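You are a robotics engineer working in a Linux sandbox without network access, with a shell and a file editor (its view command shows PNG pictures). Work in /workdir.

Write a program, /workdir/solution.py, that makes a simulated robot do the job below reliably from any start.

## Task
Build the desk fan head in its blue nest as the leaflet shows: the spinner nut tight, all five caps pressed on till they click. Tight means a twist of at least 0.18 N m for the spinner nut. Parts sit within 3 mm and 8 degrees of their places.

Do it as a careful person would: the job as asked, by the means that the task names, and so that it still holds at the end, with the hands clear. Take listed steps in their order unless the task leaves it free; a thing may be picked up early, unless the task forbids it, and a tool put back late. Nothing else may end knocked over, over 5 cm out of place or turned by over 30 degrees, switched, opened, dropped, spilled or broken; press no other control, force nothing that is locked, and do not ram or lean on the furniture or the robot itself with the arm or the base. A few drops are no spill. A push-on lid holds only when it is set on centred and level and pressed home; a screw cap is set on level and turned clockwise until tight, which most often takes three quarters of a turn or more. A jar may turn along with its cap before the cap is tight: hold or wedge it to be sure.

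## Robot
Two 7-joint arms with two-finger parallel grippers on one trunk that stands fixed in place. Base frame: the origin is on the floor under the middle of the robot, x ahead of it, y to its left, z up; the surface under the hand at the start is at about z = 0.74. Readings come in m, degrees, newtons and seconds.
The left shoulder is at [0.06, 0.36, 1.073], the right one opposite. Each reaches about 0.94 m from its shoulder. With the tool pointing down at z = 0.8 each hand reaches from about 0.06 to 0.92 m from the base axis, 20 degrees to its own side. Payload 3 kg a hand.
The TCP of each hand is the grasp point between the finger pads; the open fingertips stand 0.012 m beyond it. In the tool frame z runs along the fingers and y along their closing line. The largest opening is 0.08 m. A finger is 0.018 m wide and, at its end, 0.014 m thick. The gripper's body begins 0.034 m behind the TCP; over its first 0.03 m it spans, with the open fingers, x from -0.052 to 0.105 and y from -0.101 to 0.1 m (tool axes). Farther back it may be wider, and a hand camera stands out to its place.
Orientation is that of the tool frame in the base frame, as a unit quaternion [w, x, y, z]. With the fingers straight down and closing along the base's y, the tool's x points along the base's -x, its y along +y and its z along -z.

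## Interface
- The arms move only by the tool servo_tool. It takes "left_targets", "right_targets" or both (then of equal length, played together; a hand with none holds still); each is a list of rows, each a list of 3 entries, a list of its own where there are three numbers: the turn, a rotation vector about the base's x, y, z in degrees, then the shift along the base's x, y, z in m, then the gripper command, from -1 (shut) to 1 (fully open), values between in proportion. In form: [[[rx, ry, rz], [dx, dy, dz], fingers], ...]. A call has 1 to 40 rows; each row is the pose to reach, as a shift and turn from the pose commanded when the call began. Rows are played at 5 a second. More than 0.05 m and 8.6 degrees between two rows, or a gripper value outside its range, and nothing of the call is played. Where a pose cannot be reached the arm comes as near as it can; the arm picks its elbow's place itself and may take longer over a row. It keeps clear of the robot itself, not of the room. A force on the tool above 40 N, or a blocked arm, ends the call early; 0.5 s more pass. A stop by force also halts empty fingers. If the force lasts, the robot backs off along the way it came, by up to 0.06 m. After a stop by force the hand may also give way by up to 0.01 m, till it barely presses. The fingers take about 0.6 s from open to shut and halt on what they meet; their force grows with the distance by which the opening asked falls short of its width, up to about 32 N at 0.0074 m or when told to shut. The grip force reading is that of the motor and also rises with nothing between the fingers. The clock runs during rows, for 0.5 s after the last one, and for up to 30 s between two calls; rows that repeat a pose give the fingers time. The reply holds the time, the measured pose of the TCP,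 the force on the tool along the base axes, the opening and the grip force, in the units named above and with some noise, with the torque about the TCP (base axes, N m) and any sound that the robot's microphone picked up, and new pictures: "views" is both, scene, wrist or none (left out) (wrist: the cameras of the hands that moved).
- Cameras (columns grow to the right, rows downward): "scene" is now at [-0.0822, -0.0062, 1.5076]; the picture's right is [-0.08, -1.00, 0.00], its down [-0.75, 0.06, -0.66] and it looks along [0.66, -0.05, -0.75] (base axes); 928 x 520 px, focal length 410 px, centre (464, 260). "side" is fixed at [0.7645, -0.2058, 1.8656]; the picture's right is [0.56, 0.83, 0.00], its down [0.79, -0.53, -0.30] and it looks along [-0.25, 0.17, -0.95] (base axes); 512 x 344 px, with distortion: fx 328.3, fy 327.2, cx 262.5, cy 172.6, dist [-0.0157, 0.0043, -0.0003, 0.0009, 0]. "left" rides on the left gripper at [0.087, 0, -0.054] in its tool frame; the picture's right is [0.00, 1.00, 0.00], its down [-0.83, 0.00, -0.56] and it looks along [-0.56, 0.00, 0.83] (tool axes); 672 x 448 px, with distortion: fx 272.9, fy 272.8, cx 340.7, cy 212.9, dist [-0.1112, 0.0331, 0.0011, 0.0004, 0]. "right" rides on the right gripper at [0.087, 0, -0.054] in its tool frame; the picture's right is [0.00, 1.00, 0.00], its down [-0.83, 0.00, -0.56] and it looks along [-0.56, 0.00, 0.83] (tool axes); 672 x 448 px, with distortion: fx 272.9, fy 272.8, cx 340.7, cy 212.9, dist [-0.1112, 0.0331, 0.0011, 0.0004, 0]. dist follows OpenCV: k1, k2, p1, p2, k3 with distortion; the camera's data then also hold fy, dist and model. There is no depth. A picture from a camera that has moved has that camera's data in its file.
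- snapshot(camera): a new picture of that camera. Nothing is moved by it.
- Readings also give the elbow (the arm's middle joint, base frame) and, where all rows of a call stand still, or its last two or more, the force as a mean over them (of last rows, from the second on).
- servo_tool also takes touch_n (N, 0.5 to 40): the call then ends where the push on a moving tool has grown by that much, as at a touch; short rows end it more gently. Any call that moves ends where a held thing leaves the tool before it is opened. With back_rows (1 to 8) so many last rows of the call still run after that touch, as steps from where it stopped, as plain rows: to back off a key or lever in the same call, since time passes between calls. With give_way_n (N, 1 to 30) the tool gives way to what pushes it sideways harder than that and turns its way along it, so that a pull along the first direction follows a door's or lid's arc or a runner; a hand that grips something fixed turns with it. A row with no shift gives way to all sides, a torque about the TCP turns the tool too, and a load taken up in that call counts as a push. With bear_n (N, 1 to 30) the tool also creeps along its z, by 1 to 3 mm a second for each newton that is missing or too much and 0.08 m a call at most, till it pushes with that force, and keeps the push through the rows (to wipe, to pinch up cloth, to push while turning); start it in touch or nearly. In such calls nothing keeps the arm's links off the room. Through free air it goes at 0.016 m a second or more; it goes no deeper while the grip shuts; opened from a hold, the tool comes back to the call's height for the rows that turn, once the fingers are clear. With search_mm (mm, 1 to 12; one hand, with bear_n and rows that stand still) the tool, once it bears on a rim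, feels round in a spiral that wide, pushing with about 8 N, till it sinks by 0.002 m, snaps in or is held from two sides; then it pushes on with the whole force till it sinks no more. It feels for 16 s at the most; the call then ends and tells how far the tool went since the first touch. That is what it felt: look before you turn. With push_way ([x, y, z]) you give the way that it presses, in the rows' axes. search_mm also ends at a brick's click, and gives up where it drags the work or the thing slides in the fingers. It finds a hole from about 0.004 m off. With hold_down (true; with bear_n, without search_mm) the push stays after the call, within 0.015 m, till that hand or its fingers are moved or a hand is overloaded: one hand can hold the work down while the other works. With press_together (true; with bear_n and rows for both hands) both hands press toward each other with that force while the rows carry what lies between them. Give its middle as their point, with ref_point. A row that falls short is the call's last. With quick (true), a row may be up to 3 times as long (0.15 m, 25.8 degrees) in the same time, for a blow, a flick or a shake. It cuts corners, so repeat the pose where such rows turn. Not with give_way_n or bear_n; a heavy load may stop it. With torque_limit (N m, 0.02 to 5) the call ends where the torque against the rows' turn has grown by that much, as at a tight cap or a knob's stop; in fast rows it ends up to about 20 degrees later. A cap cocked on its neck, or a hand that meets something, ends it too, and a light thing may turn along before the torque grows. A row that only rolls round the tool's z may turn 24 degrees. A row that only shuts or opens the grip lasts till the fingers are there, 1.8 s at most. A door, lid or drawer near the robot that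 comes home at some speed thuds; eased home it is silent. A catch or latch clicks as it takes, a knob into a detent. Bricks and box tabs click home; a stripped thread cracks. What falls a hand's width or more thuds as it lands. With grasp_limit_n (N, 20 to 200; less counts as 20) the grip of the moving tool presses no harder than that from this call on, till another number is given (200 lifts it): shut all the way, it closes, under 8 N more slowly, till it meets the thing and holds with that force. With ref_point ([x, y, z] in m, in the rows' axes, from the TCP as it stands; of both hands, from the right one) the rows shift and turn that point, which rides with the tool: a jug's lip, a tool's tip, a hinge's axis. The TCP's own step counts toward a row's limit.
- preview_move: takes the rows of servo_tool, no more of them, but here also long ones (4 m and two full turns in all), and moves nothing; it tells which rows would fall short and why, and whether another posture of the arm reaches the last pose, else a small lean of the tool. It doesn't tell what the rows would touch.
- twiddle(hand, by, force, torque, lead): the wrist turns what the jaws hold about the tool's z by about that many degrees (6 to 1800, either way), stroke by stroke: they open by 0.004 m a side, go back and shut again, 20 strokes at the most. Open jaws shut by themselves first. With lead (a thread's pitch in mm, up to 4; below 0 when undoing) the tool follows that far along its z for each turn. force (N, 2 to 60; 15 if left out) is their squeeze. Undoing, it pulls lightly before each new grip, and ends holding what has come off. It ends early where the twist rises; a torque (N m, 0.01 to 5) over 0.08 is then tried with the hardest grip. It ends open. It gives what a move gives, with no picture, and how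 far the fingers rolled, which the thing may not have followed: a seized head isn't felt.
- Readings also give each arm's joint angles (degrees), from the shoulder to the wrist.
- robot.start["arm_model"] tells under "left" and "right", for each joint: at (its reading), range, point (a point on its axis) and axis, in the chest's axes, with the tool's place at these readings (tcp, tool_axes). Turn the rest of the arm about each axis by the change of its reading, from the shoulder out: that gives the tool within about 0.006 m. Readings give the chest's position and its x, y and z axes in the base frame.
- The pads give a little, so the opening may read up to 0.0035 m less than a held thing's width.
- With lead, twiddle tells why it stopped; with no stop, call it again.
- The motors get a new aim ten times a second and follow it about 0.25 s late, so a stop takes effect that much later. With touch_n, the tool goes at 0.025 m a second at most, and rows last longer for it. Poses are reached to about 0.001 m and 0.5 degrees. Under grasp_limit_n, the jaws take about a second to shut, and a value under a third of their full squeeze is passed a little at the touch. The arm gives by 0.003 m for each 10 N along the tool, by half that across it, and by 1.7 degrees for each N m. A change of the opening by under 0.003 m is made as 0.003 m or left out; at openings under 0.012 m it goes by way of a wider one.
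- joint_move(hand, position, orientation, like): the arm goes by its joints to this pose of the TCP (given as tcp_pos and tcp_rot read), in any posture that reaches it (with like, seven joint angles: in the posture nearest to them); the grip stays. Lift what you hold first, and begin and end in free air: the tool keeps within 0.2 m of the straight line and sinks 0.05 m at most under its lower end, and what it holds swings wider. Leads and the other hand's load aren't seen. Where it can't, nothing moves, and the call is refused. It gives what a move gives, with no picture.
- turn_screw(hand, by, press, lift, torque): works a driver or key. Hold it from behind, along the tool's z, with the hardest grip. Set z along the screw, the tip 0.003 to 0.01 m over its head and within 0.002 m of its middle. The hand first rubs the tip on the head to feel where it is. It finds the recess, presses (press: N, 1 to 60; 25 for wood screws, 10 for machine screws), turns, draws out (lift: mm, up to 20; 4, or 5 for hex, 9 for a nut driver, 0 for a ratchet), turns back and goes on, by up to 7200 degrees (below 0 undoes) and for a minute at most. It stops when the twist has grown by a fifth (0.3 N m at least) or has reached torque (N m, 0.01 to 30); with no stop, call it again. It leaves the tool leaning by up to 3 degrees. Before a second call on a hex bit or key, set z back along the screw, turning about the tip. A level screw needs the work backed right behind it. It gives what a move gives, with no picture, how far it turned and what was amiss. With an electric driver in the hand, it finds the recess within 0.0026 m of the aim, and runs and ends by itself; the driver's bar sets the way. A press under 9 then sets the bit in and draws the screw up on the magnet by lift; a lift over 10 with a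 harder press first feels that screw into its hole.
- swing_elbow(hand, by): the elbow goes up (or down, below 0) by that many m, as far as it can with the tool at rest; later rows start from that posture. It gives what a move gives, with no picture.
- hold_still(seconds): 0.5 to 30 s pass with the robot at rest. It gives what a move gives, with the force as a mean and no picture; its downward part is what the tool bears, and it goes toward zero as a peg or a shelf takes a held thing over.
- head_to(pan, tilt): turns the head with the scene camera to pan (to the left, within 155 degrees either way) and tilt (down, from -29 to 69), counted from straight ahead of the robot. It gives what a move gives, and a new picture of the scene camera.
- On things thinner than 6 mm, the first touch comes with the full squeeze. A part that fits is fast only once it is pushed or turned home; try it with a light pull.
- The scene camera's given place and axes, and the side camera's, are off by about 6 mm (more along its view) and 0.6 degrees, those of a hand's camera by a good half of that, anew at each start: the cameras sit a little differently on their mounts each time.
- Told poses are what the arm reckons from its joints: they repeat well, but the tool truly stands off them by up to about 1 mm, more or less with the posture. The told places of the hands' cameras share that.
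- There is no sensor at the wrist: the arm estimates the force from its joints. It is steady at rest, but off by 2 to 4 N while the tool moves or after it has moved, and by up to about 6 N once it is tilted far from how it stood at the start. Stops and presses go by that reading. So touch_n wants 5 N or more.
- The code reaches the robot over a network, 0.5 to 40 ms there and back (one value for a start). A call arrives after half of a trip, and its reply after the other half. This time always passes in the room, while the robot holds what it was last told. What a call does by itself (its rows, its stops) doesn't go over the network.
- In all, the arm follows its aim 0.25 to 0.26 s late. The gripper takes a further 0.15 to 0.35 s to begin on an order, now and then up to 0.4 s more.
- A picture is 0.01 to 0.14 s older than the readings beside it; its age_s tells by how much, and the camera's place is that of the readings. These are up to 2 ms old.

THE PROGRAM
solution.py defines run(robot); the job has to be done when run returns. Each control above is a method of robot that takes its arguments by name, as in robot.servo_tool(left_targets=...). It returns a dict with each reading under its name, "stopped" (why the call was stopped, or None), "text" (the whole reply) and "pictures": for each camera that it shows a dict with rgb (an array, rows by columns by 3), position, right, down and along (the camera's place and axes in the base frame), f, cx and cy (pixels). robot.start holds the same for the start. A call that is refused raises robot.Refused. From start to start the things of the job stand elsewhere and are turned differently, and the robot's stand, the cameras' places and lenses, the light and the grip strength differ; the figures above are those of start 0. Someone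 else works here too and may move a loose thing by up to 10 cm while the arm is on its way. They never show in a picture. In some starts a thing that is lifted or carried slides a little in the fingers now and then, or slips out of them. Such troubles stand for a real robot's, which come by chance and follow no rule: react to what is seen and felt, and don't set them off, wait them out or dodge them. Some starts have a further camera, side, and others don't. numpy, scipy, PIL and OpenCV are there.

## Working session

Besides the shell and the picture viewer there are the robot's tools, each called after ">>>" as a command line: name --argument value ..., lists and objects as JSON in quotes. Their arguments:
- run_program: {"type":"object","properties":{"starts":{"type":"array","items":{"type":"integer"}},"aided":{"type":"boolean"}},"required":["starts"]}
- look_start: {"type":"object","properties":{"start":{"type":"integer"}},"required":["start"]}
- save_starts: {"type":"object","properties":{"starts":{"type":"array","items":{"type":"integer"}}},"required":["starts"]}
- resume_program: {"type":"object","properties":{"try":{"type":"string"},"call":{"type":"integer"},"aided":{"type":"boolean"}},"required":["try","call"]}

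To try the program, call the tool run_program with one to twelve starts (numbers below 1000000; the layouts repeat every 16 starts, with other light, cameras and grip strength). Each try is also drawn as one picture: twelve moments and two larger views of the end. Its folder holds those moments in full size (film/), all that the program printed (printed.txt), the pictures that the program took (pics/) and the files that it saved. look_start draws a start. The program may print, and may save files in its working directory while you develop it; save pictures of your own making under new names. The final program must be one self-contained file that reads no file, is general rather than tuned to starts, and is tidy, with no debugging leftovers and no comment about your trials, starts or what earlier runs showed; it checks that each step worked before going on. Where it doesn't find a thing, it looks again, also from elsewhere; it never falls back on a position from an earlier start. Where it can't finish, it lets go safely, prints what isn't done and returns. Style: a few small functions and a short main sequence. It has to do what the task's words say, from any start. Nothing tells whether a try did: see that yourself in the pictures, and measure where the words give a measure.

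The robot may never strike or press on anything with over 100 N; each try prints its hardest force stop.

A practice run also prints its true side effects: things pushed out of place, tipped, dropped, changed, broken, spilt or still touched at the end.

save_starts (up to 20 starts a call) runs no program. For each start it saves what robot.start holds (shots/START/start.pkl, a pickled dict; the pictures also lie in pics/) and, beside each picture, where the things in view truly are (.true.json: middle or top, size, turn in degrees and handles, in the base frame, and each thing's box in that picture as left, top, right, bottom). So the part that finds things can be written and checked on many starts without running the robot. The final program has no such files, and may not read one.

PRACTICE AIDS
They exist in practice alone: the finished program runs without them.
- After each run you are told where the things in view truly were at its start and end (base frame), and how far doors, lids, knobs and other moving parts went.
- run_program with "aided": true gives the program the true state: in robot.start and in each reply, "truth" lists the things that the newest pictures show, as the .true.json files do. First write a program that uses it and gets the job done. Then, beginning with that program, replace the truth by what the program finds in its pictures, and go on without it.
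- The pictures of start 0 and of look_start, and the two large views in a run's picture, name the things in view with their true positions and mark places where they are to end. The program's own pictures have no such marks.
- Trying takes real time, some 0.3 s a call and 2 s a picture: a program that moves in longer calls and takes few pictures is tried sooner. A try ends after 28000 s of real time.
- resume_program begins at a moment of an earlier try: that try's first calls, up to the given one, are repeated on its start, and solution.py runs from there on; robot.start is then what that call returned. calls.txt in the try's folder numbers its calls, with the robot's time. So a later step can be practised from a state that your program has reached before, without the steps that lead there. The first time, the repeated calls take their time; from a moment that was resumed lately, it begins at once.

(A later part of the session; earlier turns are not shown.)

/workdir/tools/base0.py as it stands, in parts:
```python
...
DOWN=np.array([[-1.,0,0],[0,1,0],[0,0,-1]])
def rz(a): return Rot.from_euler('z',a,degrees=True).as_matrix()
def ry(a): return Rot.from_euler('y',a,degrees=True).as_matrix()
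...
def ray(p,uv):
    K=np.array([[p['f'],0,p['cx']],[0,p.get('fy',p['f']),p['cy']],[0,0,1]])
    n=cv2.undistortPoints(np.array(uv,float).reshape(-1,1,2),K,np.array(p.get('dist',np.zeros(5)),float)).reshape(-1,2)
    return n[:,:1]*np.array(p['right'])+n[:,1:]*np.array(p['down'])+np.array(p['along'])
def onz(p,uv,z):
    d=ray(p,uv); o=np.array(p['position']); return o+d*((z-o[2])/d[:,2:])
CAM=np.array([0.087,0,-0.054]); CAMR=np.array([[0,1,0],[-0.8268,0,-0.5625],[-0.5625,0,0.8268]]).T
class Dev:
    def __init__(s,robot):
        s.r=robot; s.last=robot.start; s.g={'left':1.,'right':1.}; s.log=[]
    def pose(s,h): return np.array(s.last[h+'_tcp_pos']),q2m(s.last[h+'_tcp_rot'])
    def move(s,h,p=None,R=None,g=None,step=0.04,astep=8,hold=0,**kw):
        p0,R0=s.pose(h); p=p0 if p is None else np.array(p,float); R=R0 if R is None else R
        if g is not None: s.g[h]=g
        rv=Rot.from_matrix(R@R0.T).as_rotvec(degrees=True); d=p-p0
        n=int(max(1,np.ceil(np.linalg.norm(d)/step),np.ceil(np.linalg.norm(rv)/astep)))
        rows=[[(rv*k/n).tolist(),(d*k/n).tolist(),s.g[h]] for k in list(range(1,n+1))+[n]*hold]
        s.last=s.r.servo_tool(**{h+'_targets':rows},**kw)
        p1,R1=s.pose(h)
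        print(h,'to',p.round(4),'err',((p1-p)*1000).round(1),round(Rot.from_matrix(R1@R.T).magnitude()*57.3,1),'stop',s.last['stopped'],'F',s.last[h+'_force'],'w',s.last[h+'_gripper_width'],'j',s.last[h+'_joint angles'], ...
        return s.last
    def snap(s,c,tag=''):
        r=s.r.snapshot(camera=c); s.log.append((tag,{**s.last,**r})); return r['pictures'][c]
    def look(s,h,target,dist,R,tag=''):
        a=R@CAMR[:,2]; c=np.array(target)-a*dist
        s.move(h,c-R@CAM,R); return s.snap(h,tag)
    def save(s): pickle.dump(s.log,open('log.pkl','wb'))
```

View /workdir/tmp/a.png

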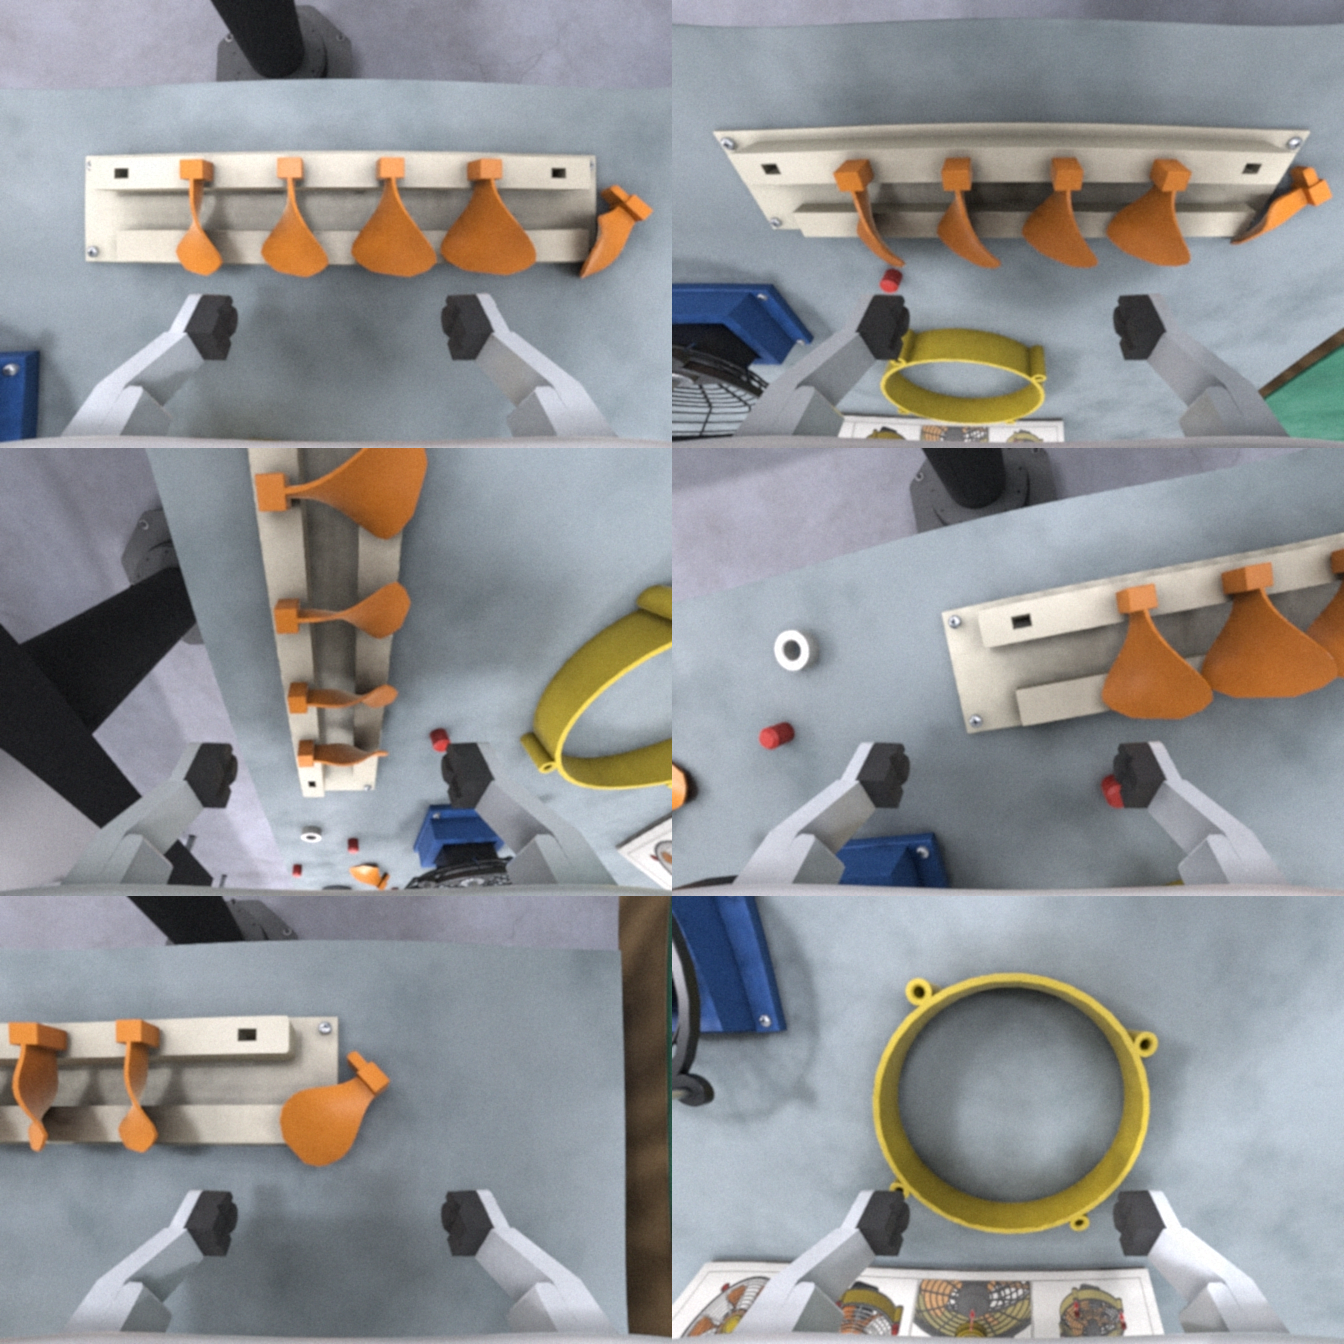

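View /workdir/tmp/b.png

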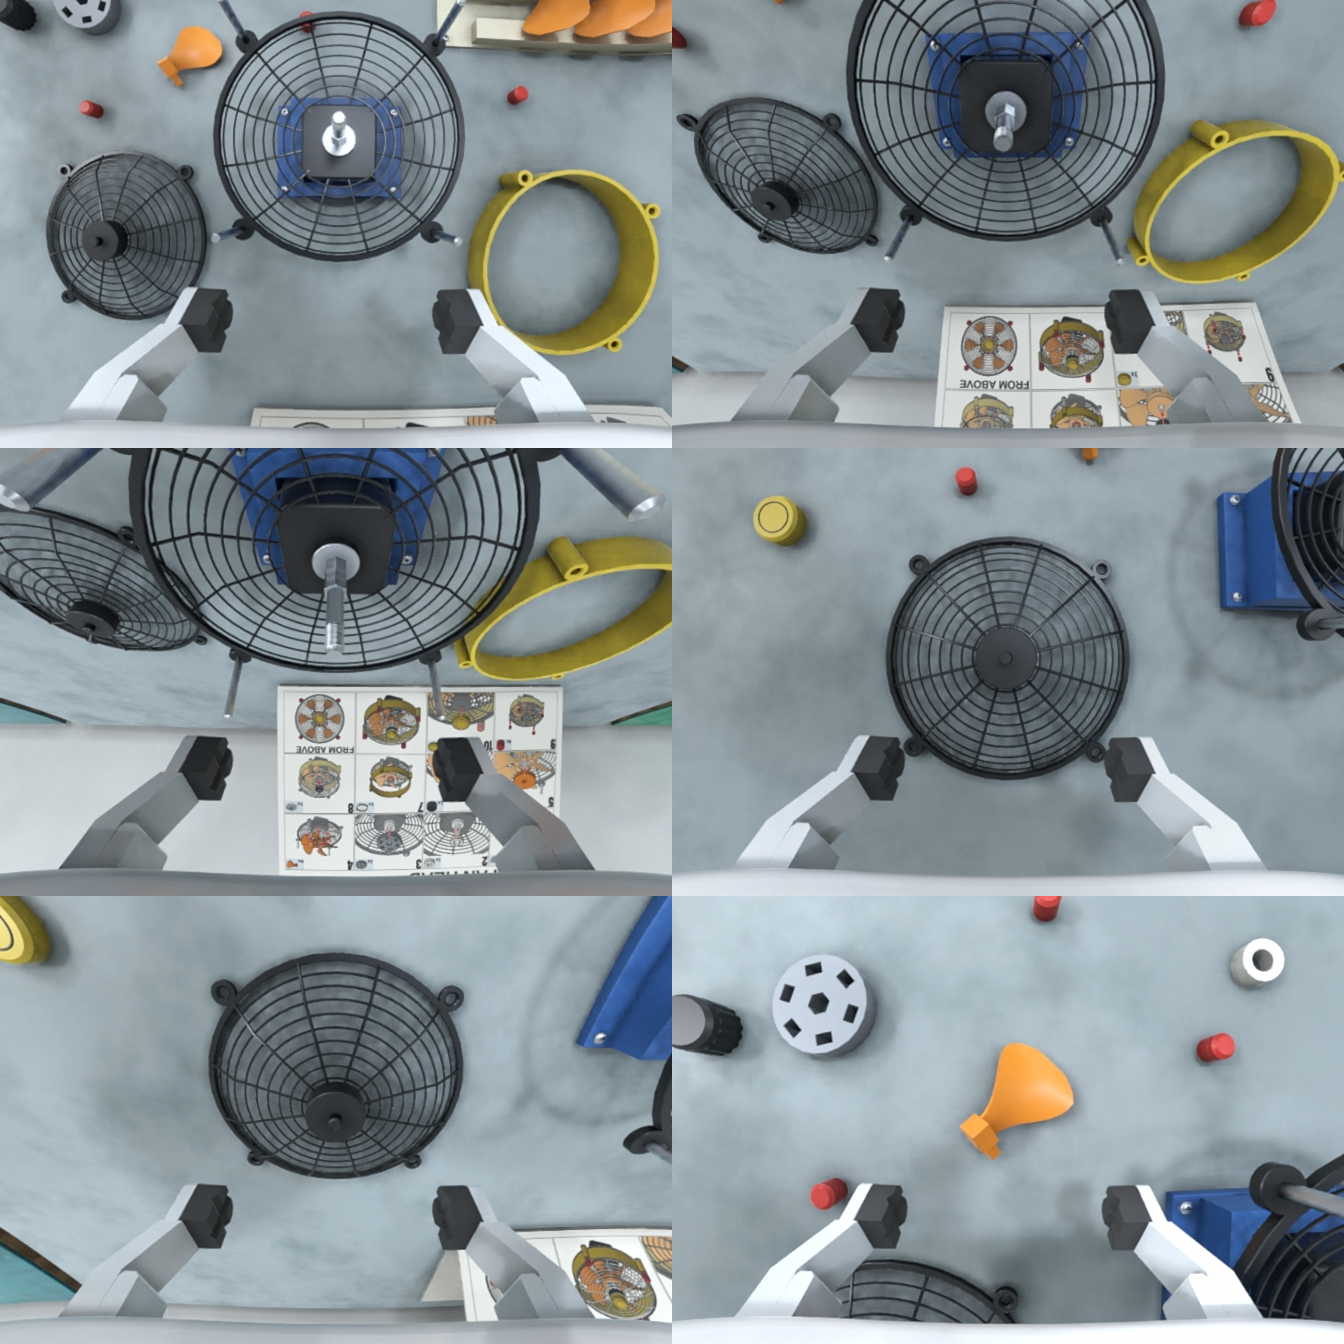

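View /workdir/tmp/c.png

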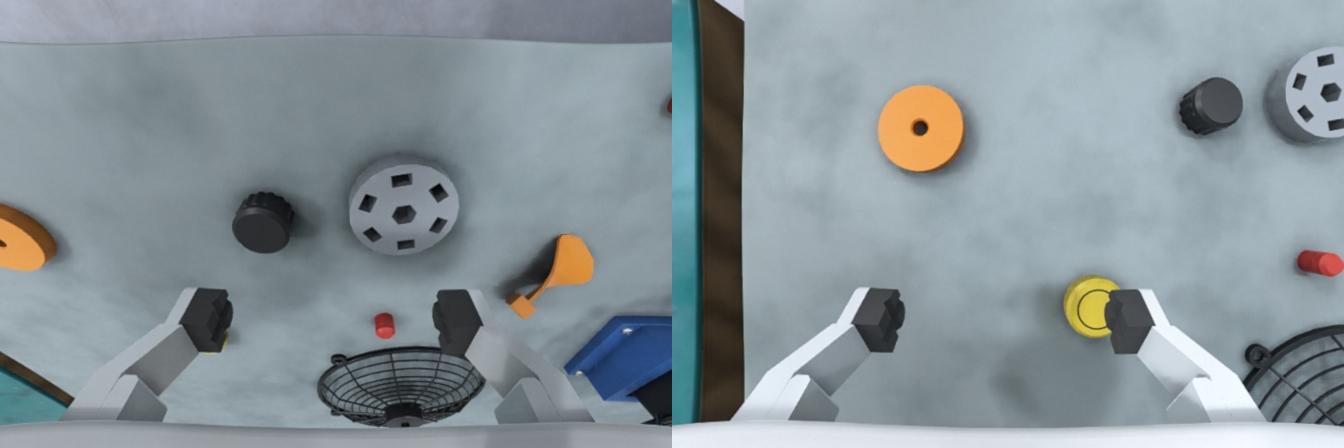

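```bash
cd /workdir; cat > tools/geo.py <<'E'
import sys; sys.path.insert(0,'/workdir/tools')
from base0 import *
def tri(obs):
    A=np.zeros((3,3)); b=np.zeros(3)
    for p,uv in obs:
        d=ray(p,uv)[0]; d/=np.linalg.norm(d); M=np.eye(3)-np.outer(d,d); A+=M; b+=M@np.array(p['position'])
    return np.linalg.solve(A,b)
def load(run):
    L=pickle.load(open(f'/workdir/runs/{run}/log.pkl','rb')); return L,[list(r['pictures'].values())[0] for t,r in L]
def crop(im,x0,y0,w,h,k,grid=0):
    c=cv2.resize(np.ascontiguousarray(im[y0:y0+h,x0:x0+w]),None,fx=k,fy=k,interpolation=cv2.INTER_CUBIC)
    if grid:
        for x in range(-(-x0//grid)*grid,x0+w,grid):
            X=int((x-x0+.5)*k); cv2.line(c,(X,0),(X,8),(255,0,255)); cv2.putText(c,str(x),(X-10,20),0,.35,(255,0,255))
        for y in range(-(-y0//grid)*grid,y0+h,grid):
            Y=int((y-y0+.5)*k); cv2.line(c,(0,Y),(8,Y),(255,0,255)); cv2.putText(c,str(y),(10,Y+4),0,.35,(255,0,255))
    return c
def save(name,im): cv2.imwrite('/workdir/tmp/'+name,np.ascontiguousarray(im[...,::-1]))
E
python3 - <<'E'
import sys; sys.path.insert(0,'/workdir/tools')
from geo import *
L,P=load('004_start0')
a,b,c=P[12:15]
print('shaft top',tri([(a,(338,117)),(b,(1003-672,143)),(c,(334,650-448))]))
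print('collar',tri([(a,(338,139)),(b,(1005-672,110)),(c,(335,566-448))]))
print('stud far R top',tri([(a,(216,236)),(b,(888-672,259)),(c,(228,715-448))]))
print('stud far L top',tri([(a,(458,240)),(b,(1120-672,261))]))
print('stud far R foot',tri([(a,(244,230)),(b,(910-672,215)),(c,(239,655-448))]))
print('stud far L foot',tri([(a,(431,233)),(b,(1101-672,217)),(c,(430,657-448))]))
for s in range(16):
    d=pickle.load(open(f'/workdir/shots/{s}/start.pkl','rb')); p=d['pictures']['scene']; im=p['rgb'].astype(float)
    m=((im[...,2]>1.45*im[...,0])&(im[...,2]>1.25*im[...,1])&(im[...,2]>60)).astype(np.uint8); m[:,:300]=0; m[:,650:]=0; m[:150]=0
    m=cv2.dilate(m,np.ones((5,5)))
    n,l,st,ce=cv2.connectedComponentsWithStats(m); i=1+np.argmax(st[1:,4]); x,y,w,h,_=st[i]
    q=onz(p,[(x+w/2,y+h-3)],0.74)[0]; q[0]+=0.055
    print(s,q.round(3),'R',np.hypot(q[0]-.06,q[1]+.36).round(3),'L',np.hypot(q[0]-.06,q[1]-.36).round(3), d['pictures']['left']['f'],d['pictures']['left']['dist'],d['pictures']['right']['f'],d['pictures']['right']['cx'],d['pictures']['right']['cy'],d['pictures']['right']['rgb'].shape, p['f'])
E
```

```text
shaft top [ 0.60366106 -0.07360343  0.84873912]
collar [ 0.60342189 -0.07387176  0.79900984]
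stud far R top [ 0.66613322 -0.13754185  0.85344512]
stud far L top [ 0.66767711 -0.01159835  0.85465018]
stud far R foot [ 0.66732249 -0.13855903  0.81059526]
stud far L foot [ 0.66936556 -0.0107222   0.81096732]
0 [ 0.62  -0.066  0.74 ] R 0.633 L 0.704 272.9 [-0.1112  0.0331  0.0011  0.0004  0.    ] 272.9 340.7 212.9 (448, 672, 3) 410.1
1 [ 0.764 -0.162  0.74 ] R 0.731 L 0.876 272.9 [-0.1112  0.0331  0.0011  0.0004  0.    ] 272.9 340.7 212.9 (448, 672, 3) 381.4
2 [ 0.727 -0.165  0.74 ] R 0.695 L 0.849 272.9 [-0.1112  0.0331  0.0011  0.0004  0.    ] 272.9 340.7 212.9 (448, 672, 3) 359.5
3 [ 0.627 -0.177  0.74 ] R 0.596 L 0.781 272.9 [-0.1112  0.0331  0.0011  0.0004  0.    ] 272.9 340.7 212.9 (448, 672, 3) 312.3
4 [ 0.604 -0.065  0.74 ] R 0.619 L 0.69 272.9 [-0.1112  0.0331  0.0011  0.0004  0.    ] 272.9 340.7 212.9 (448, 672, 3) 423.8
5 [ 0.775 -0.123  0.74 ] R 0.753 L 0.863 272.9 [-0.1112  0.0331  0.0011  0.0004  0.    ] 272.9 340.7 212.9 (448, 672, 3) 354.8
6 [ 0.669 -0.008  0.74 ] R 0.703 L 0.711 272.9 [-0.1112  0.0331  0.0011  0.0004  0.    ] 272.9 340.7 212.9 (448, 672, 3) 392.2
7 [ 0.62  -0.069  0.74 ] R 0.631 L 0.705 272.9 [-0.1112  0.0331  0.0011  0.0004  0.    ] 272.9 340.7 212.9 (448, 672, 3) 403.4
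8 [ 0.611 -0.064  0.74 ] R 0.625 L 0.695 272.9 [-0.1112  0.0331  0.0011  0.0004  0.    ] 272.9 340.7 212.9 (448, 672, 3) 360.5
9 [ 0.686 -0.025  0.74 ] R 0.711 L 0.735 272.9 [-0.1112  0.0331  0.0011  0.0004  0.    ] 272.9 340.7 212.9 (448, 672, 3) 344.7
10 [ 0.664 -0.067  0.74 ] R 0.671 L 0.739 272.9 [-0.1112  0.0331  0.0011  0.0004  0.    ] 272.9 340.7 212.9 (448, 672, 3) 356.2
11 [ 0.569 -0.122  0.74 ] R 0.562 L 0.701 272.9 [-0.1112  0.0331  0.0011  0.0004  0.    ] 272.9 340.7 212.9 (448, 672, 3) 345.9
12 [ 0.755 -0.06   0.74 ] R 0.757 L 0.812 272.9 [-0.1112  0.0331  0.0011  0.0004  0.    ] 272.9 340.7 212.9 (448, 672, 3) 317.2
13 [ 0.663 -0.225  0.74 ] R 0.618 L 0.84 272.9 [-0.1112  0.0331  0.0011  0.0004  0.    ] 272.9 340.7 212.9 (448, 672, 3) 408.8
14 [ 0.784 -0.065  0.74 ] R 0.782 L 0.84 272.9 [-0.1112  0.0331  0.0011  0.0004  0.    ] 272.9 340.7 212.9 (448, 672, 3) 417.1
15 [ 0.63  -0.171  0.74 ] R 0.601 L 0.779 272.9 [-0.1112  0.0331  0.0011  0.0004  0.    ] 272.9 340.7 212.9 (448, 672, 3) 354.9
```

```bash
cd /workdir; cat >> tools/base0.py <<'E'
    def go(s,h,p,R,g=None,zs=0.97):
        p0,R0=s.pose(h); p=np.array(p,float)
        if p0[2]<zs-0.005: s.move(h,[p0[0],p0[1],zs],R0)
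        s.move(h,[p[0],p[1],max(zs,p[2])],R,g=g)
        if p[2]<zs: s.move(h,p,R)
    def view(s,h,target,dist,R,tag='',g=None,zs=0.97):
        a=R@CAMR[:,2]; c=np.array(target)-a*dist
        s.go(h,c-R@CAM,R,g=g,zs=zs); return s.snap(h,tag)
E
cat tools/base0.py > solution.py; cat >> solution.py <<'E'
def run(robot):
    d=Dev(robot)
    d.move('left',[0.5,0.45,1.05],DOWN)
    fan=np.array([0.604,-0.074,0.82])
    for yaw in (0,45,90,120,60,15,-30,-75,-120):
        d.view('right',fan,0.15,rz(yaw)@ry(12 if yaw%30==0 else -5)@DOWN,'fan',zs=0.91)
    d.go('right',[0.5,-0.3,0.95],DOWN,zs=0.93)
    for g in (1,0.5,0,-0.5,-1):
        d.move('right',g=g,hold=3); d.snap('right','finger')
    d.move('right',g=1,hold=3)
    # the left hand, seen by the right camera
    d.go('left',[0.55,0.05,1.0],DOWN,zs=1.05)
    for yaw in (0,-45,-90,-135):
        d.move('left',[0.55,0.05,1.0],rz(yaw)@DOWN)
        d.view('right',[0.55,0.05,1.04],0.30,rz(70)@ry(-50)@DOWN,'hand',zs=0.9)
    d.save()
E
```

```text
(no output)
```

>>> run_program --starts '[0]'

```text
start 0: the program ran to its end; ended at 62 s after 63 calls; force stops 0; side effects: none; picture: runs/005_start0/film.png
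truly, at the start (base frame, m): spacer ring middle [0.434, -0.072, 0.744], turned -28.0 degrees; impeller hub middle [0.46, -0.312, 0.746], turned 11.0 degrees; fan blade middle [0.483, 0.357, 0.752], turned -51.0 degrees; fan blade middle [0.471, 0.265, 0.769], turned 0.0 degrees; fan blade middle [0.471, 0.215, 0.769], turned 0.0 degrees; fan blade middle [0.471, 0.165, 0.769], turned 0.0 degrees; fan blade middle [0.471, 0.115, 0.769], turned 0.0 degrees; fan blade middle [0.512, -0.211, 0.748], turned 132.0 degrees; clamp disc middle [0.484, -0.549, 0.744], turned -75.0 degrees; rim ring middle [0.705, 0.139, 0.755], turned -102.0 degrees; wire front guard middle [0.685, -0.282, 0.759], turned 89.0 degrees; spinner nut middle [0.468, -0.382, 0.748], turned -65.0 degrees; stud cap middle [0.548, 0.099, 0.747], turned -74.0 degrees; stud cap middle [0.404, -0.192, 0.747], turned 44.0 degrees; stud cap middle [0.484, -0.1, 0.747], turned 122.0 degrees; stud cap middle [0.56, -0.311, 0.747], turned 62.0 degrees
truly, at the end (base frame, m): spacer ring middle [0.434, -0.072, 0.744], turned -28.0 degrees; impeller hub middle [0.46, -0.312, 0.746], turned 11.0 degrees; fan blade middle [0.483, 0.357, 0.752], turned -51.0 degrees; fan blade middle [0.471, 0.265, 0.769], turned 0.0 degrees; fan blade middle [0.471, 0.215, 0.769], turned 0.0 degrees; fan blade middle [0.471, 0.165, 0.769], turned 0.0 degrees; fan blade middle [0.471, 0.115, 0.769], turned 0.0 degrees; fan blade middle [0.512, -0.211, 0.748], turned 132.0 degrees; clamp disc middle [0.484, -0.549, 0.744], turned -75.0 degrees; rim ring middle [0.705, 0.139, 0.755], turned -102.0 degrees; wire front guard middle [0.685, -0.282, 0.759], turned 89.0 degrees; spinner nut middle [0.468, -0.382, 0.748], turned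 -65.0 degrees; stud cap middle [0.548, 0.099, 0.747], turned -74.0 degrees; stud cap middle [0.404, -0.192, 0.747], turned 44.0 degrees; stud cap middle [0.484, -0.1, 0.747], turned 122.0 degrees; stud cap middle [0.56, -0.311, 0.747], turned 62.0 degrees
, 121.3, 38.2, 38.1, 119.2] t 31.9
right to [ 0.5  -0.3   0.95] err [-0.7 -0.6 -0.5] 0.4 stop None F [1.2, -2.9, 1.4] w 0.08 j [59.7, -10.9, -52.8, 146.1, -13.3, 41.5, 17.2] t 35.6
right to [ 0.4993 -0.3006  0.9495] err [0.4 0.1 0. ] 0.4 stop None F [0.4, -1.9, 1.5] w 0.08 j [59.7, -10.7, -52.8, 146.0, -13.1, 41.5, 17.3] t 36.9
right to [ 0.4997 -0.3005  0.9495] err [0. 0. 0.] 0.0 stop None F [0.5, -1.9, 1.6] w 0.06 j [59.7, -10.7, -52.8, 146.0, -13.1, 41.5, 17.3] t 38.7
right to [ 0.4997 -0.3005  0.9495] err [0. 0. 0.] 0.0 stop None F [0.7, -1.8, 1.6] w 0.04 j [59.7, -10.7, -52.8, 146.0, -13.1, 41.5, 17.3] t 40.2
right to [ 0.4997 -0.3005  0.9495] err [0. 0. 0.] 0.0 stop None F [0.5, -1.7, 1.4] w 0.02 j [59.7, -10.7, -52.8, 146.0, -13.1, 41.5, 17.3] t 42.0
right to [ 0.4997 -0.3005  0.9495] err [0. 0. 0.] 0.0 stop None F [0.4, -1.8, 1.6] w 0.0 j [59.7, -10.7, -52.8, 146.0, -13.1, 41.5, 17.3] t 43.5
right to [ 0.4997 -0.3005  0.9495] err [0. 0. 0.] 0.0 stop None F [0.6, -2.0, 1.5] w 0.08 j [59.7, -10.7, -52.8, 146.0, -13.1, 41.5, 17.3] t 45.5
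left to [0.55 0.05 1.05] err [0.3 1.3 0.6] 0.0 stop None F [0.8, -1.2, 0.7] w 0.08 j [14.2, 6.8, 18.6, 113.5, -2.5, 60.0, 33.9] t 49.0
left to [0.55 0.05 1.  ] err [ 0.3 -1.6 -0.4] 0.0 stop None F [0.2, 1.1, 1.5] w 0.08 j [14.7, 10.4, 18.4, 116.8, -4.1, 53.4, 35.2] t 50.6
left to [0.55 0.05 1.  ] err [-0.7  0.6  0.2] 0.0 stop None F [0.8, -0.3, 1.0] w 0.08 j [14.6, 10.1, 18.3, 117.1, -3.9, 53.3, 35.0] t 51.5
right to [ 0.4812 -0.1391  1.1021] err [ 0.3  0.4 -0.8] 0.4 stop None F [0.9, 4.0, -2.8] w 0.08 j [84.7, -52.0, -66.4, 154.0, -22.2, 18.4, -36.5] t 54.3
left to [0.55 0.05 1.  ] err [ 0.2 -0.1 -0.2] 0.2 stop None F [1.4, -0.4, 1.1] w 0.08 j [11.3, 10.6, 21.8, 116.9, -4.8, 53.5, -9.5] t 56.1
right to [ 0.4812 -0.1391  1.1021] err [ 0.2 -0.6  0.4] 0.4 stop None F [-0.3, 1.5, -0.8] w 0.08 j [84.1, -51.7, -65.8, 154.0, -22.4, 18.4, -36.3] t 56.8
left to [0.55 0.05 1.  ] err [ 0.2 -0.3  0.4] 0.4 stop None F [-1.2, -0.9, 2.1] w 0.08 j [7.8, 10.8, 25.5, 116.8, -5.8, 53.7, -54.0] t 58.6
right to [ 0.4812 -0.1391  1.1021] err [0.1 0.5 0.7] 0.3 stop None F [0.2, 1.4, -3.5] w 0.08 j [84.3, -51.6, -65.9, 154.1, -22.2, 18.0, -35.9] t 59.3
left to [0.55 0.05 1.  ] err [-0.2  0.5  0.2] 0.3 stop None F [0.3, -1.7, 0.3] w 0.08 j [3.9, 11.0, 29.4, 117.0, -6.3, 53.5, -98.4] t 61.0
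right to [ 0.4812 -0.1391  1.1021] err [ 0.2 -0.6 -0.4] 0.3 stop None F [-1.0, 2.5, -1.3] w 0.08 j [84.2, -51.7, -66.0, 154.2, -22.2, 18.0, -36.1] t 61.9
```

```bash
cd /workdir; ls runs; cat runs/005*/printed.txt | cut -c1-170 | awk 'NR%2==0' | head -30; python3 - <<'E'
import json,glob
S={}
for f in glob.glob('/workdir/shots/*/pics/*.true.json'):
    for t in json.load(open(f))['things']: S.setdefault(t['name'],set()).add(tuple(t['size']))
print(S)
E
```

```text
002_start1
003_start0
004_start0
005_start0
right to [ 0.6211 -0.074   0.91  ] err [-0.5  0.5  0.4] 0.1 stop None F [0.7, -1.2, 2.2] w 0.08 j [16.0, 30.7, 11.3, 98.4, -0.5, 62.1, 26.6] t 3.3
right to [ 0.6215 -0.0747  0.91  ] err [-0.5  0.2  0. ] 0.0 stop None F [1.1, -0.3, 1.4] w 0.08 j [15.9, 30.7, 11.2, 98.5, -0.5, 62.0, 26.5] t 4.9
right to [ 0.6015 -0.0765  0.89  ] err [-0.1  0.1 -0.5] 0.3 stop None F [0.2, -1.8, 1.5] w 0.08 j [10.8, 23.8, 16.9, 117.5, -9.4, 35.4, -11.4] t 7.5
right to [ 0.604  -0.0569  0.91  ] err [-0.1  0.2  0.3] 0.2 stop None F [-0.8, -2.8, 1.7] w 0.08 j [13.4, 28.6, 20.2, 104.0, -23.2, 58.0, -44.0] t 10.2
right to [ 0.6041 -0.0575  0.91  ] err [ 0.2 -0.2 -0.3] 0.2 stop None F [-0.4, -2.0, 1.4] w 0.08 j [13.4, 28.4, 20.1, 104.3, -23.3, 57.6, -44.0] t 11.6
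right to [ 0.5954 -0.0592  0.8879] err [-0.5  0.1 -0. ] 0.2 stop None F [-0.9, -2.6, 1.5] w 0.08 j [10.2, 27.4, 22.9, 111.6, -30.9, 47.4, -67.1] t 13.7
right to [ 0.6126 -0.0592  0.91  ] err [-0.2  0.3 -0.2] 0.1 stop None F [-0.1, -2.7, 0.2] w 0.08 j [15.9, 31.0, 16.4, 98.7, -15.9, 62.9, -20.4] t 16.6
right to [ 0.6126 -0.0581  0.91  ] err [ 0.5 -1.2 -0.7] 0.2 stop None F [0.7, -1.8, -0.5] w 0.08 j [15.9, 31.1, 16.3, 98.5, -15.9, 63.0, -20.6] t 18.0
right to [ 0.6006 -0.0749  0.89  ] err [-0.6  0.6 -0.8] 0.5 stop None F [0.1, -1.4, 2.4] w 0.08 j [17.9, 23.2, 10.3, 117.5, -9.3, 35.3, 19.2] t 20.8
right to [ 0.6188 -0.0826  0.91  ] err [-0.2 -0.7  0.3] 0.3 stop None F [0.1, 0.0, 0.6] w 0.08 j [17.4, 27.5, 7.4, 104.0, 7.7, 56.0, 49.8] t 23.4
right to [ 0.6193 -0.0823  0.91  ] err [-0.3 -0.2 -0.4] 0.0 stop None F [0.5, -1.0, 0.4] w 0.08 j [17.5, 27.4, 7.4, 104.3, 7.4, 55.3, 49.4] t 24.9
right to [ 0.6031 -0.0706  0.89  ] err [-0.5  0.1  0.7] 0.6 stop None F [0.5, -1.7, 2.3] w 0.08 j [33.6, 25.4, -4.8, 111.5, -3.9, 44.8, 106.7] t 27.6
right to [ 0.5954 -0.0888  0.91  ] err [ 0.3 -0.2  0.9] 0.5 stop None F [1.0, 0.2, 0.5] w 0.08 j [66.2, 23.5, -40.6, 121.8, 38.8, 35.1, 118.8] t 30.2
right to [ 0.5955 -0.0882  0.93  ] err [-0.1  0.3  0.5] 0.1 stop None F [1.6, 0.6, -0.8] w 0.08 j [72.0, 23.1, -47.0, 121.3, 38.2, 38.1, 119.2] t 31.9
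right to [ 0.4993 -0.3006  0.9495] err [0.4 0.1 0. ] 0.4 stop None F [0.4, -1.9, 1.5] w 0.08 j [59.7, -10.7, -52.8, 146.0, -13.1, 41.5, 17.3] t 36.9
right to [ 0.4997 -0.3005  0.9495] err [0. 0. 0.] 0.0 stop None F [0.7, -1.8, 1.6] w 0.04 j [59.7, -10.7, -52.8, 146.0, -13.1, 41.5, 17.3] t 40.2
right to [ 0.4997 -0.3005  0.9495] err [0. 0. 0.] 0.0 stop None F [0.4, -1.8, 1.6] w 0.0 j [59.7, -10.7, -52.8, 146.0, -13.1, 41.5, 17.3] t 43.5
left to [0.55 0.05 1.05] err [0.3 1.3 0.6] 0.0 stop None F [0.8, -1.2, 0.7] w 0.08 j [14.2, 6.8, 18.6, 113.5, -2.5, 60.0, 33.9] t 49.0
left to [0.55 0.05 1.  ] err [-0.7  0.6  0.2] 0.0 stop None F [0.8, -0.3, 1.0] w 0.08 j [14.6, 10.1, 18.3, 117.1, -3.9, 53.3, 35.0] t 51.5
left to [0.55 0.05 1.  ] err [ 0.2 -0.1 -0.2] 0.2 stop None F [1.4, -0.4, 1.1] w 0.08 j [11.3, 10.6, 21.8, 116.9, -4.8, 53.5, -9.5] t 56.1
left to [0.55 0.05 1.  ] err [ 0.2 -0.3  0.4] 0.4 stop None F [-1.2, -0.9, 2.1] w 0.08 j [7.8, 10.8, 25.5, 116.8, -5.8, 53.7, -54.0] t 58.6
left to [0.55 0.05 1.  ] err [-0.2  0.5  0.2] 0.3 stop None F [0.3, -1.7, 0.3] w 0.08 j [3.9, 11.0, 29.4, 117.0, -6.3, 53.5, -98.4] t 61.0
{'spacer ring': {(0.024, 0.024, 0.009)}, 'impeller hub': {(0.053, 0.053, 0.012)}, 'fan blade': {(0.058, 0.038, 0.037)}, 'clamp disc': {(0.049, 0.049, 0.009)}, 'rim ring': {(0.17, 0.17, 0.03)}, 'wire front guard': {(0.17, 0.17, 0.038)}, 'spinner nut': {(0.029, 0.029, 0.017)}, 'stud cap': {(0.014, 0.014, 0.014)}}
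```

```bash
cd /workdir; cat >> tools/geo.py <<'E'
def mont(ims,name,cols=2):
    ims=list(ims)
    while len(ims)%cols: ims.append(np.zeros_like(ims[0]))
    save(name,np.vstack([np.hstack(ims[k:k+cols]) for k in range(0,len(ims),cols)]))
E
python3 - <<'E'
import sys; sys.path.insert(0,'/workdir/tools')
from geo import *
L,P=load('005_start0')
mont([P[i]['rgb'][::-1,::-1] for i in range(14,18)],'a.png')
mont([crop(P[i]['rgb'],30,230,612,218,2,20) for i in (9,11,13)],'b.png',1)
E
```

```text
(no output)
```

View /workdir/tmp/a.png

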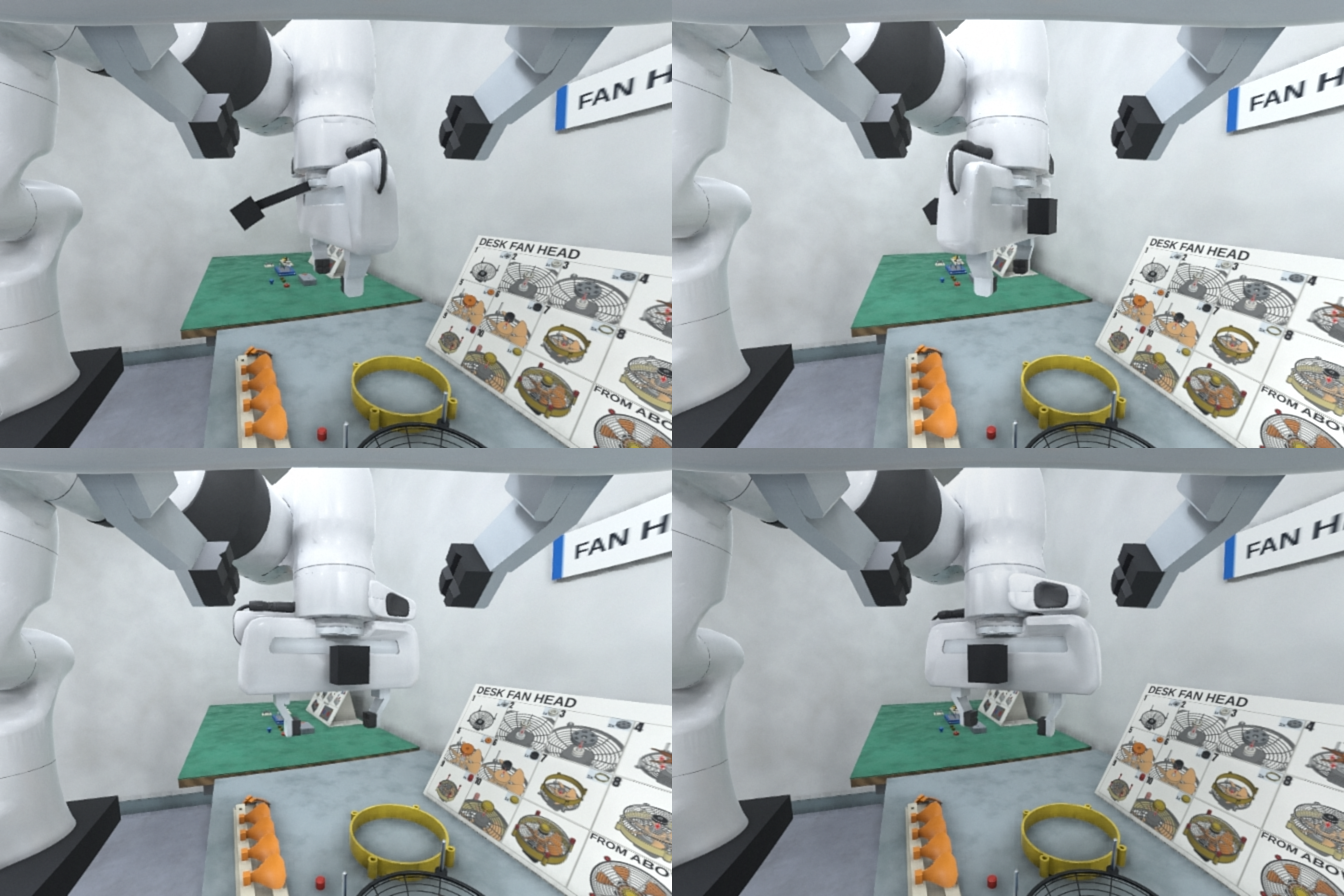

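View /workdir/tmp/b.png

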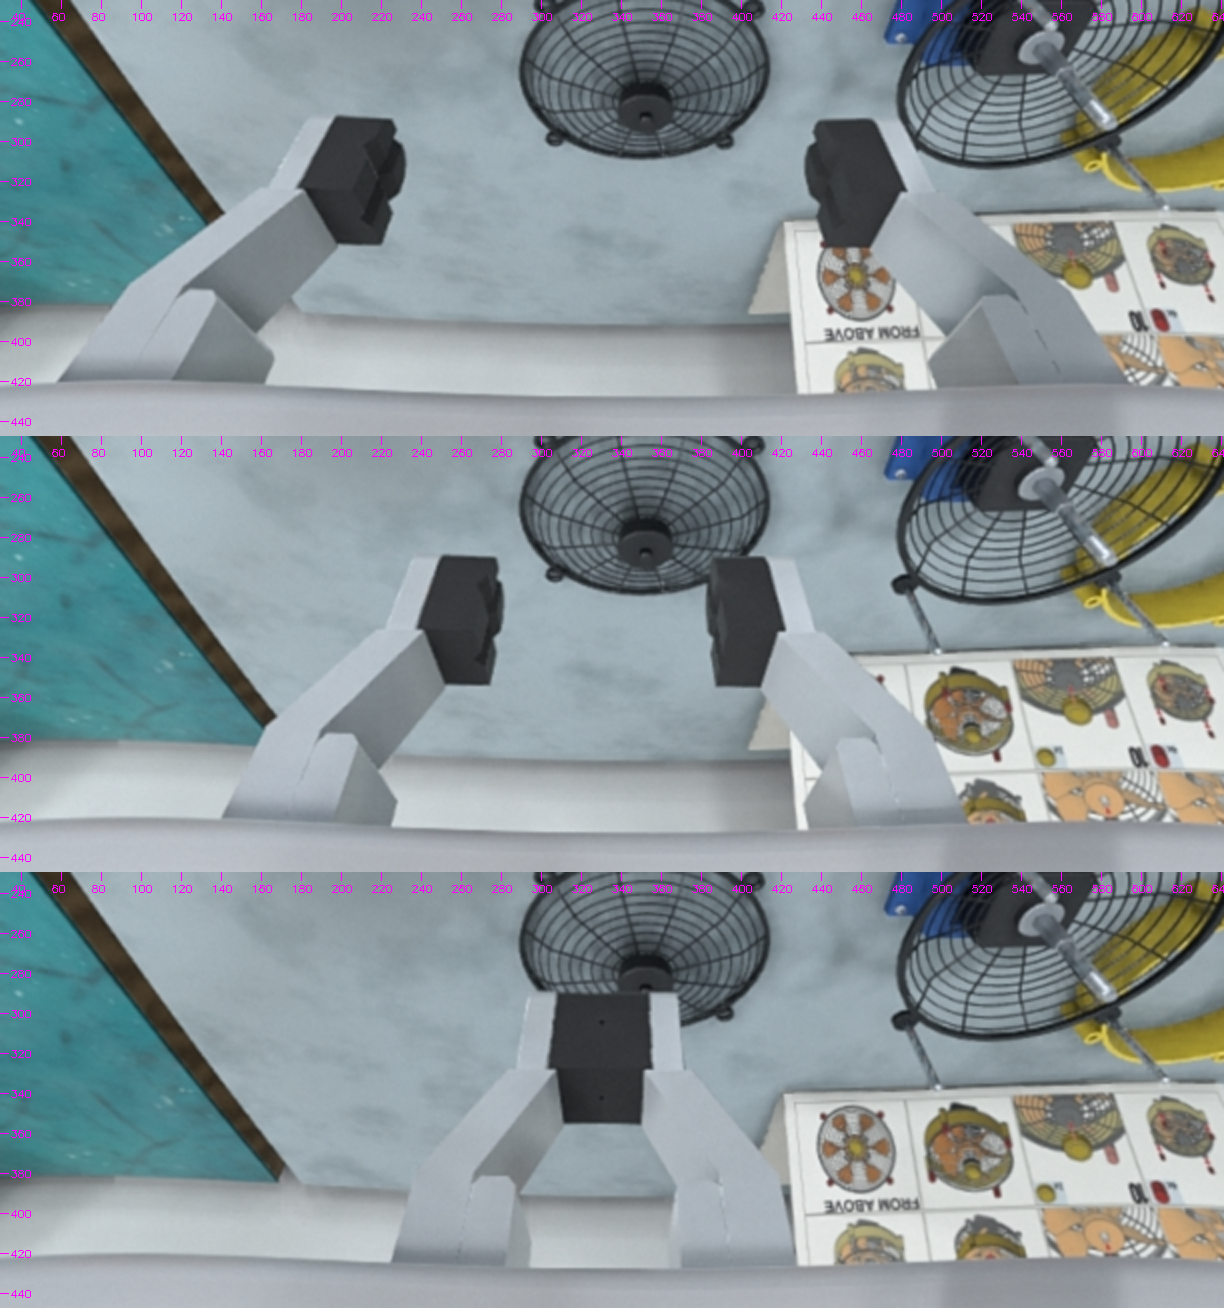

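```bash
cd /workdir; python3 - <<'E'
s=open('tools/base0.py').read()
s=s.replace("        print(h,'to'","        print(file=LOG,*(h,'to'").replace("'t',s.last['time_s'])\n","'t',s.last['time_s']),flush=True)\n").replace("class Dev:","LOG=open('log.txt','w')\nclass Dev:")
open('tools/base0.py','w').write(s)
E
cat tools/base0.py > solution.py; cat >> solution.py <<'E'
def run(robot):
    d=Dev(robot)
    d.move('left',[0.5,0.45,1.05],DOWN)
    def around(t,tag,specs,zs=0.93):
        for yaw,lean,dist in specs:
            d.view('right',t,dist,rz(yaw)@ry(lean)@DOWN,tag,zs=zs)
    # the fan is at (0.604,-0.074): the hand stays on the far side from it or above it
    around([0.512,-0.211,0.75],'blade',[(0,0,0.2),(0,30,0.2),(-40,10,0.145),(-90,15,0.16),(-135,15,0.15),(-160,0,0.17),(45,0,0.2),(90,10,0.2),(130,0,0.18),(100,-15,0.2),(-45,-20,0.17)])
    around([0.46,-0.335,0.75],'hub',[(130,20,0.12),(90,20,0.12),(45,-10,0.13),(0,30,0.12),(-45,0,0.12),(-90,25,0.12),(-135,-5,0.13)],zs=0.9)
    around([0.53,-0.50,0.745],'disc',[(-135,20,0.14),(-90,0,0.13),(-30,25,0.14),(30,0,0.13),(90,20,0.14)],zs=0.88)
    around([0.685,-0.282,0.76],'guard',[(90,0,0.2),(45,-10,0.17),(0,20,0.16),(-45,0,0.16),(-90,0,0.2)])
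    around([0.44,-0.11,0.745],'small',[(-135,10,0.13),(-90,10,0.13),(-60,-5,0.13),(90,10,0.13),(130,0,0.13)])
    d.go('right',[0.5,-0.3,1.0],DOWN)
    d.save()
E
```

```text
(no output)
```

>>> run_program --starts '[0]'

```text
start 0: the program ran to its end; ended at 139 s after 130 calls; force stops 1, the hardest at 40 N; side effects: none; picture: runs/006_start0/film.png
truly, at the start (base frame, m): spacer ring middle [0.434, -0.072, 0.744], turned -28.0 degrees; impeller hub middle [0.46, -0.312, 0.746], turned 11.0 degrees; fan blade middle [0.483, 0.357, 0.752], turned -51.0 degrees; fan blade middle [0.471, 0.265, 0.769], turned 0.0 degrees; fan blade middle [0.471, 0.215, 0.769], turned 0.0 degrees; fan blade middle [0.471, 0.165, 0.769], turned 0.0 degrees; fan blade middle [0.471, 0.115, 0.769], turned 0.0 degrees; fan blade middle [0.512, -0.211, 0.748], turned 132.0 degrees; clamp disc middle [0.484, -0.549, 0.744], turned -75.0 degrees; rim ring middle [0.705, 0.139, 0.755], turned -102.0 degrees; wire front guard middle [0.685, -0.282, 0.759], turned 89.0 degrees; spinner nut middle [0.468, -0.382, 0.748], turned -65.0 degrees; stud cap middle [0.548, 0.099, 0.747], turned -74.0 degrees; stud cap middle [0.404, -0.192, 0.747], turned 44.0 degrees; stud cap middle [0.484, -0.1, 0.747], turned 122.0 degrees; stud cap middle [0.56, -0.311, 0.747], turned 62.0 degrees
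truly, at the end (base frame, m): spacer ring middle [0.434, -0.072, 0.744], turned -28.0 degrees; impeller hub middle [0.46, -0.312, 0.746], turned 11.0 degrees; fan blade middle [0.483, 0.357, 0.752], turned -51.0 degrees; fan blade middle [0.471, 0.265, 0.769], turned 0.0 degrees; fan blade middle [0.471, 0.215, 0.769], turned 0.0 degrees; fan blade middle [0.471, 0.165, 0.769], turned 0.0 degrees; fan blade middle [0.471, 0.115, 0.769], turned 0.0 degrees; fan blade middle [0.512, -0.211, 0.748], turned 132.0 degrees; clamp disc middle [0.484, -0.549, 0.744], turned -75.0 degrees; rim ring middle [0.705, 0.139, 0.755], turned -102.0 degrees; wire front guard middle [0.685, -0.282, 0.759], turned 89.0 degrees; spinner nut middle [0.468, -0.382, 0.748], turned -65.0 degrees; stud cap middle [0.548, 0.099, 0.747], turned -74.0 degrees; stud cap middle [0.404, -0.192, 0.747], turned 44.0 degrees; stud cap middle [0.484, -0.1, 0.747], turned 122.0 degrees; stud cap middle [0.56, -0.311, 0.747], turned 62.0 degrees
```

```bash
cd /workdir; grep -v "stop None" runs/006*/log.txt | cut -c1-200; python3 - <<'E'
import sys; sys.path.insert(0,'/workdir/tools')
from geo import *
L,P=load('006_start0')
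mont([crop(P[i]['rgb'],340-70,213-70,140,140,3) for i in range(11)],'a.png',4)
E
```

```text
right to [ 0.44   -0.133   0.7953] err [ 0.7 -0.5 17.9] 0.6 stop stopped in row 4 (right hand): the force on the tool passed its limit at 40 N (the readings are from after the stop); the commanded pos
```

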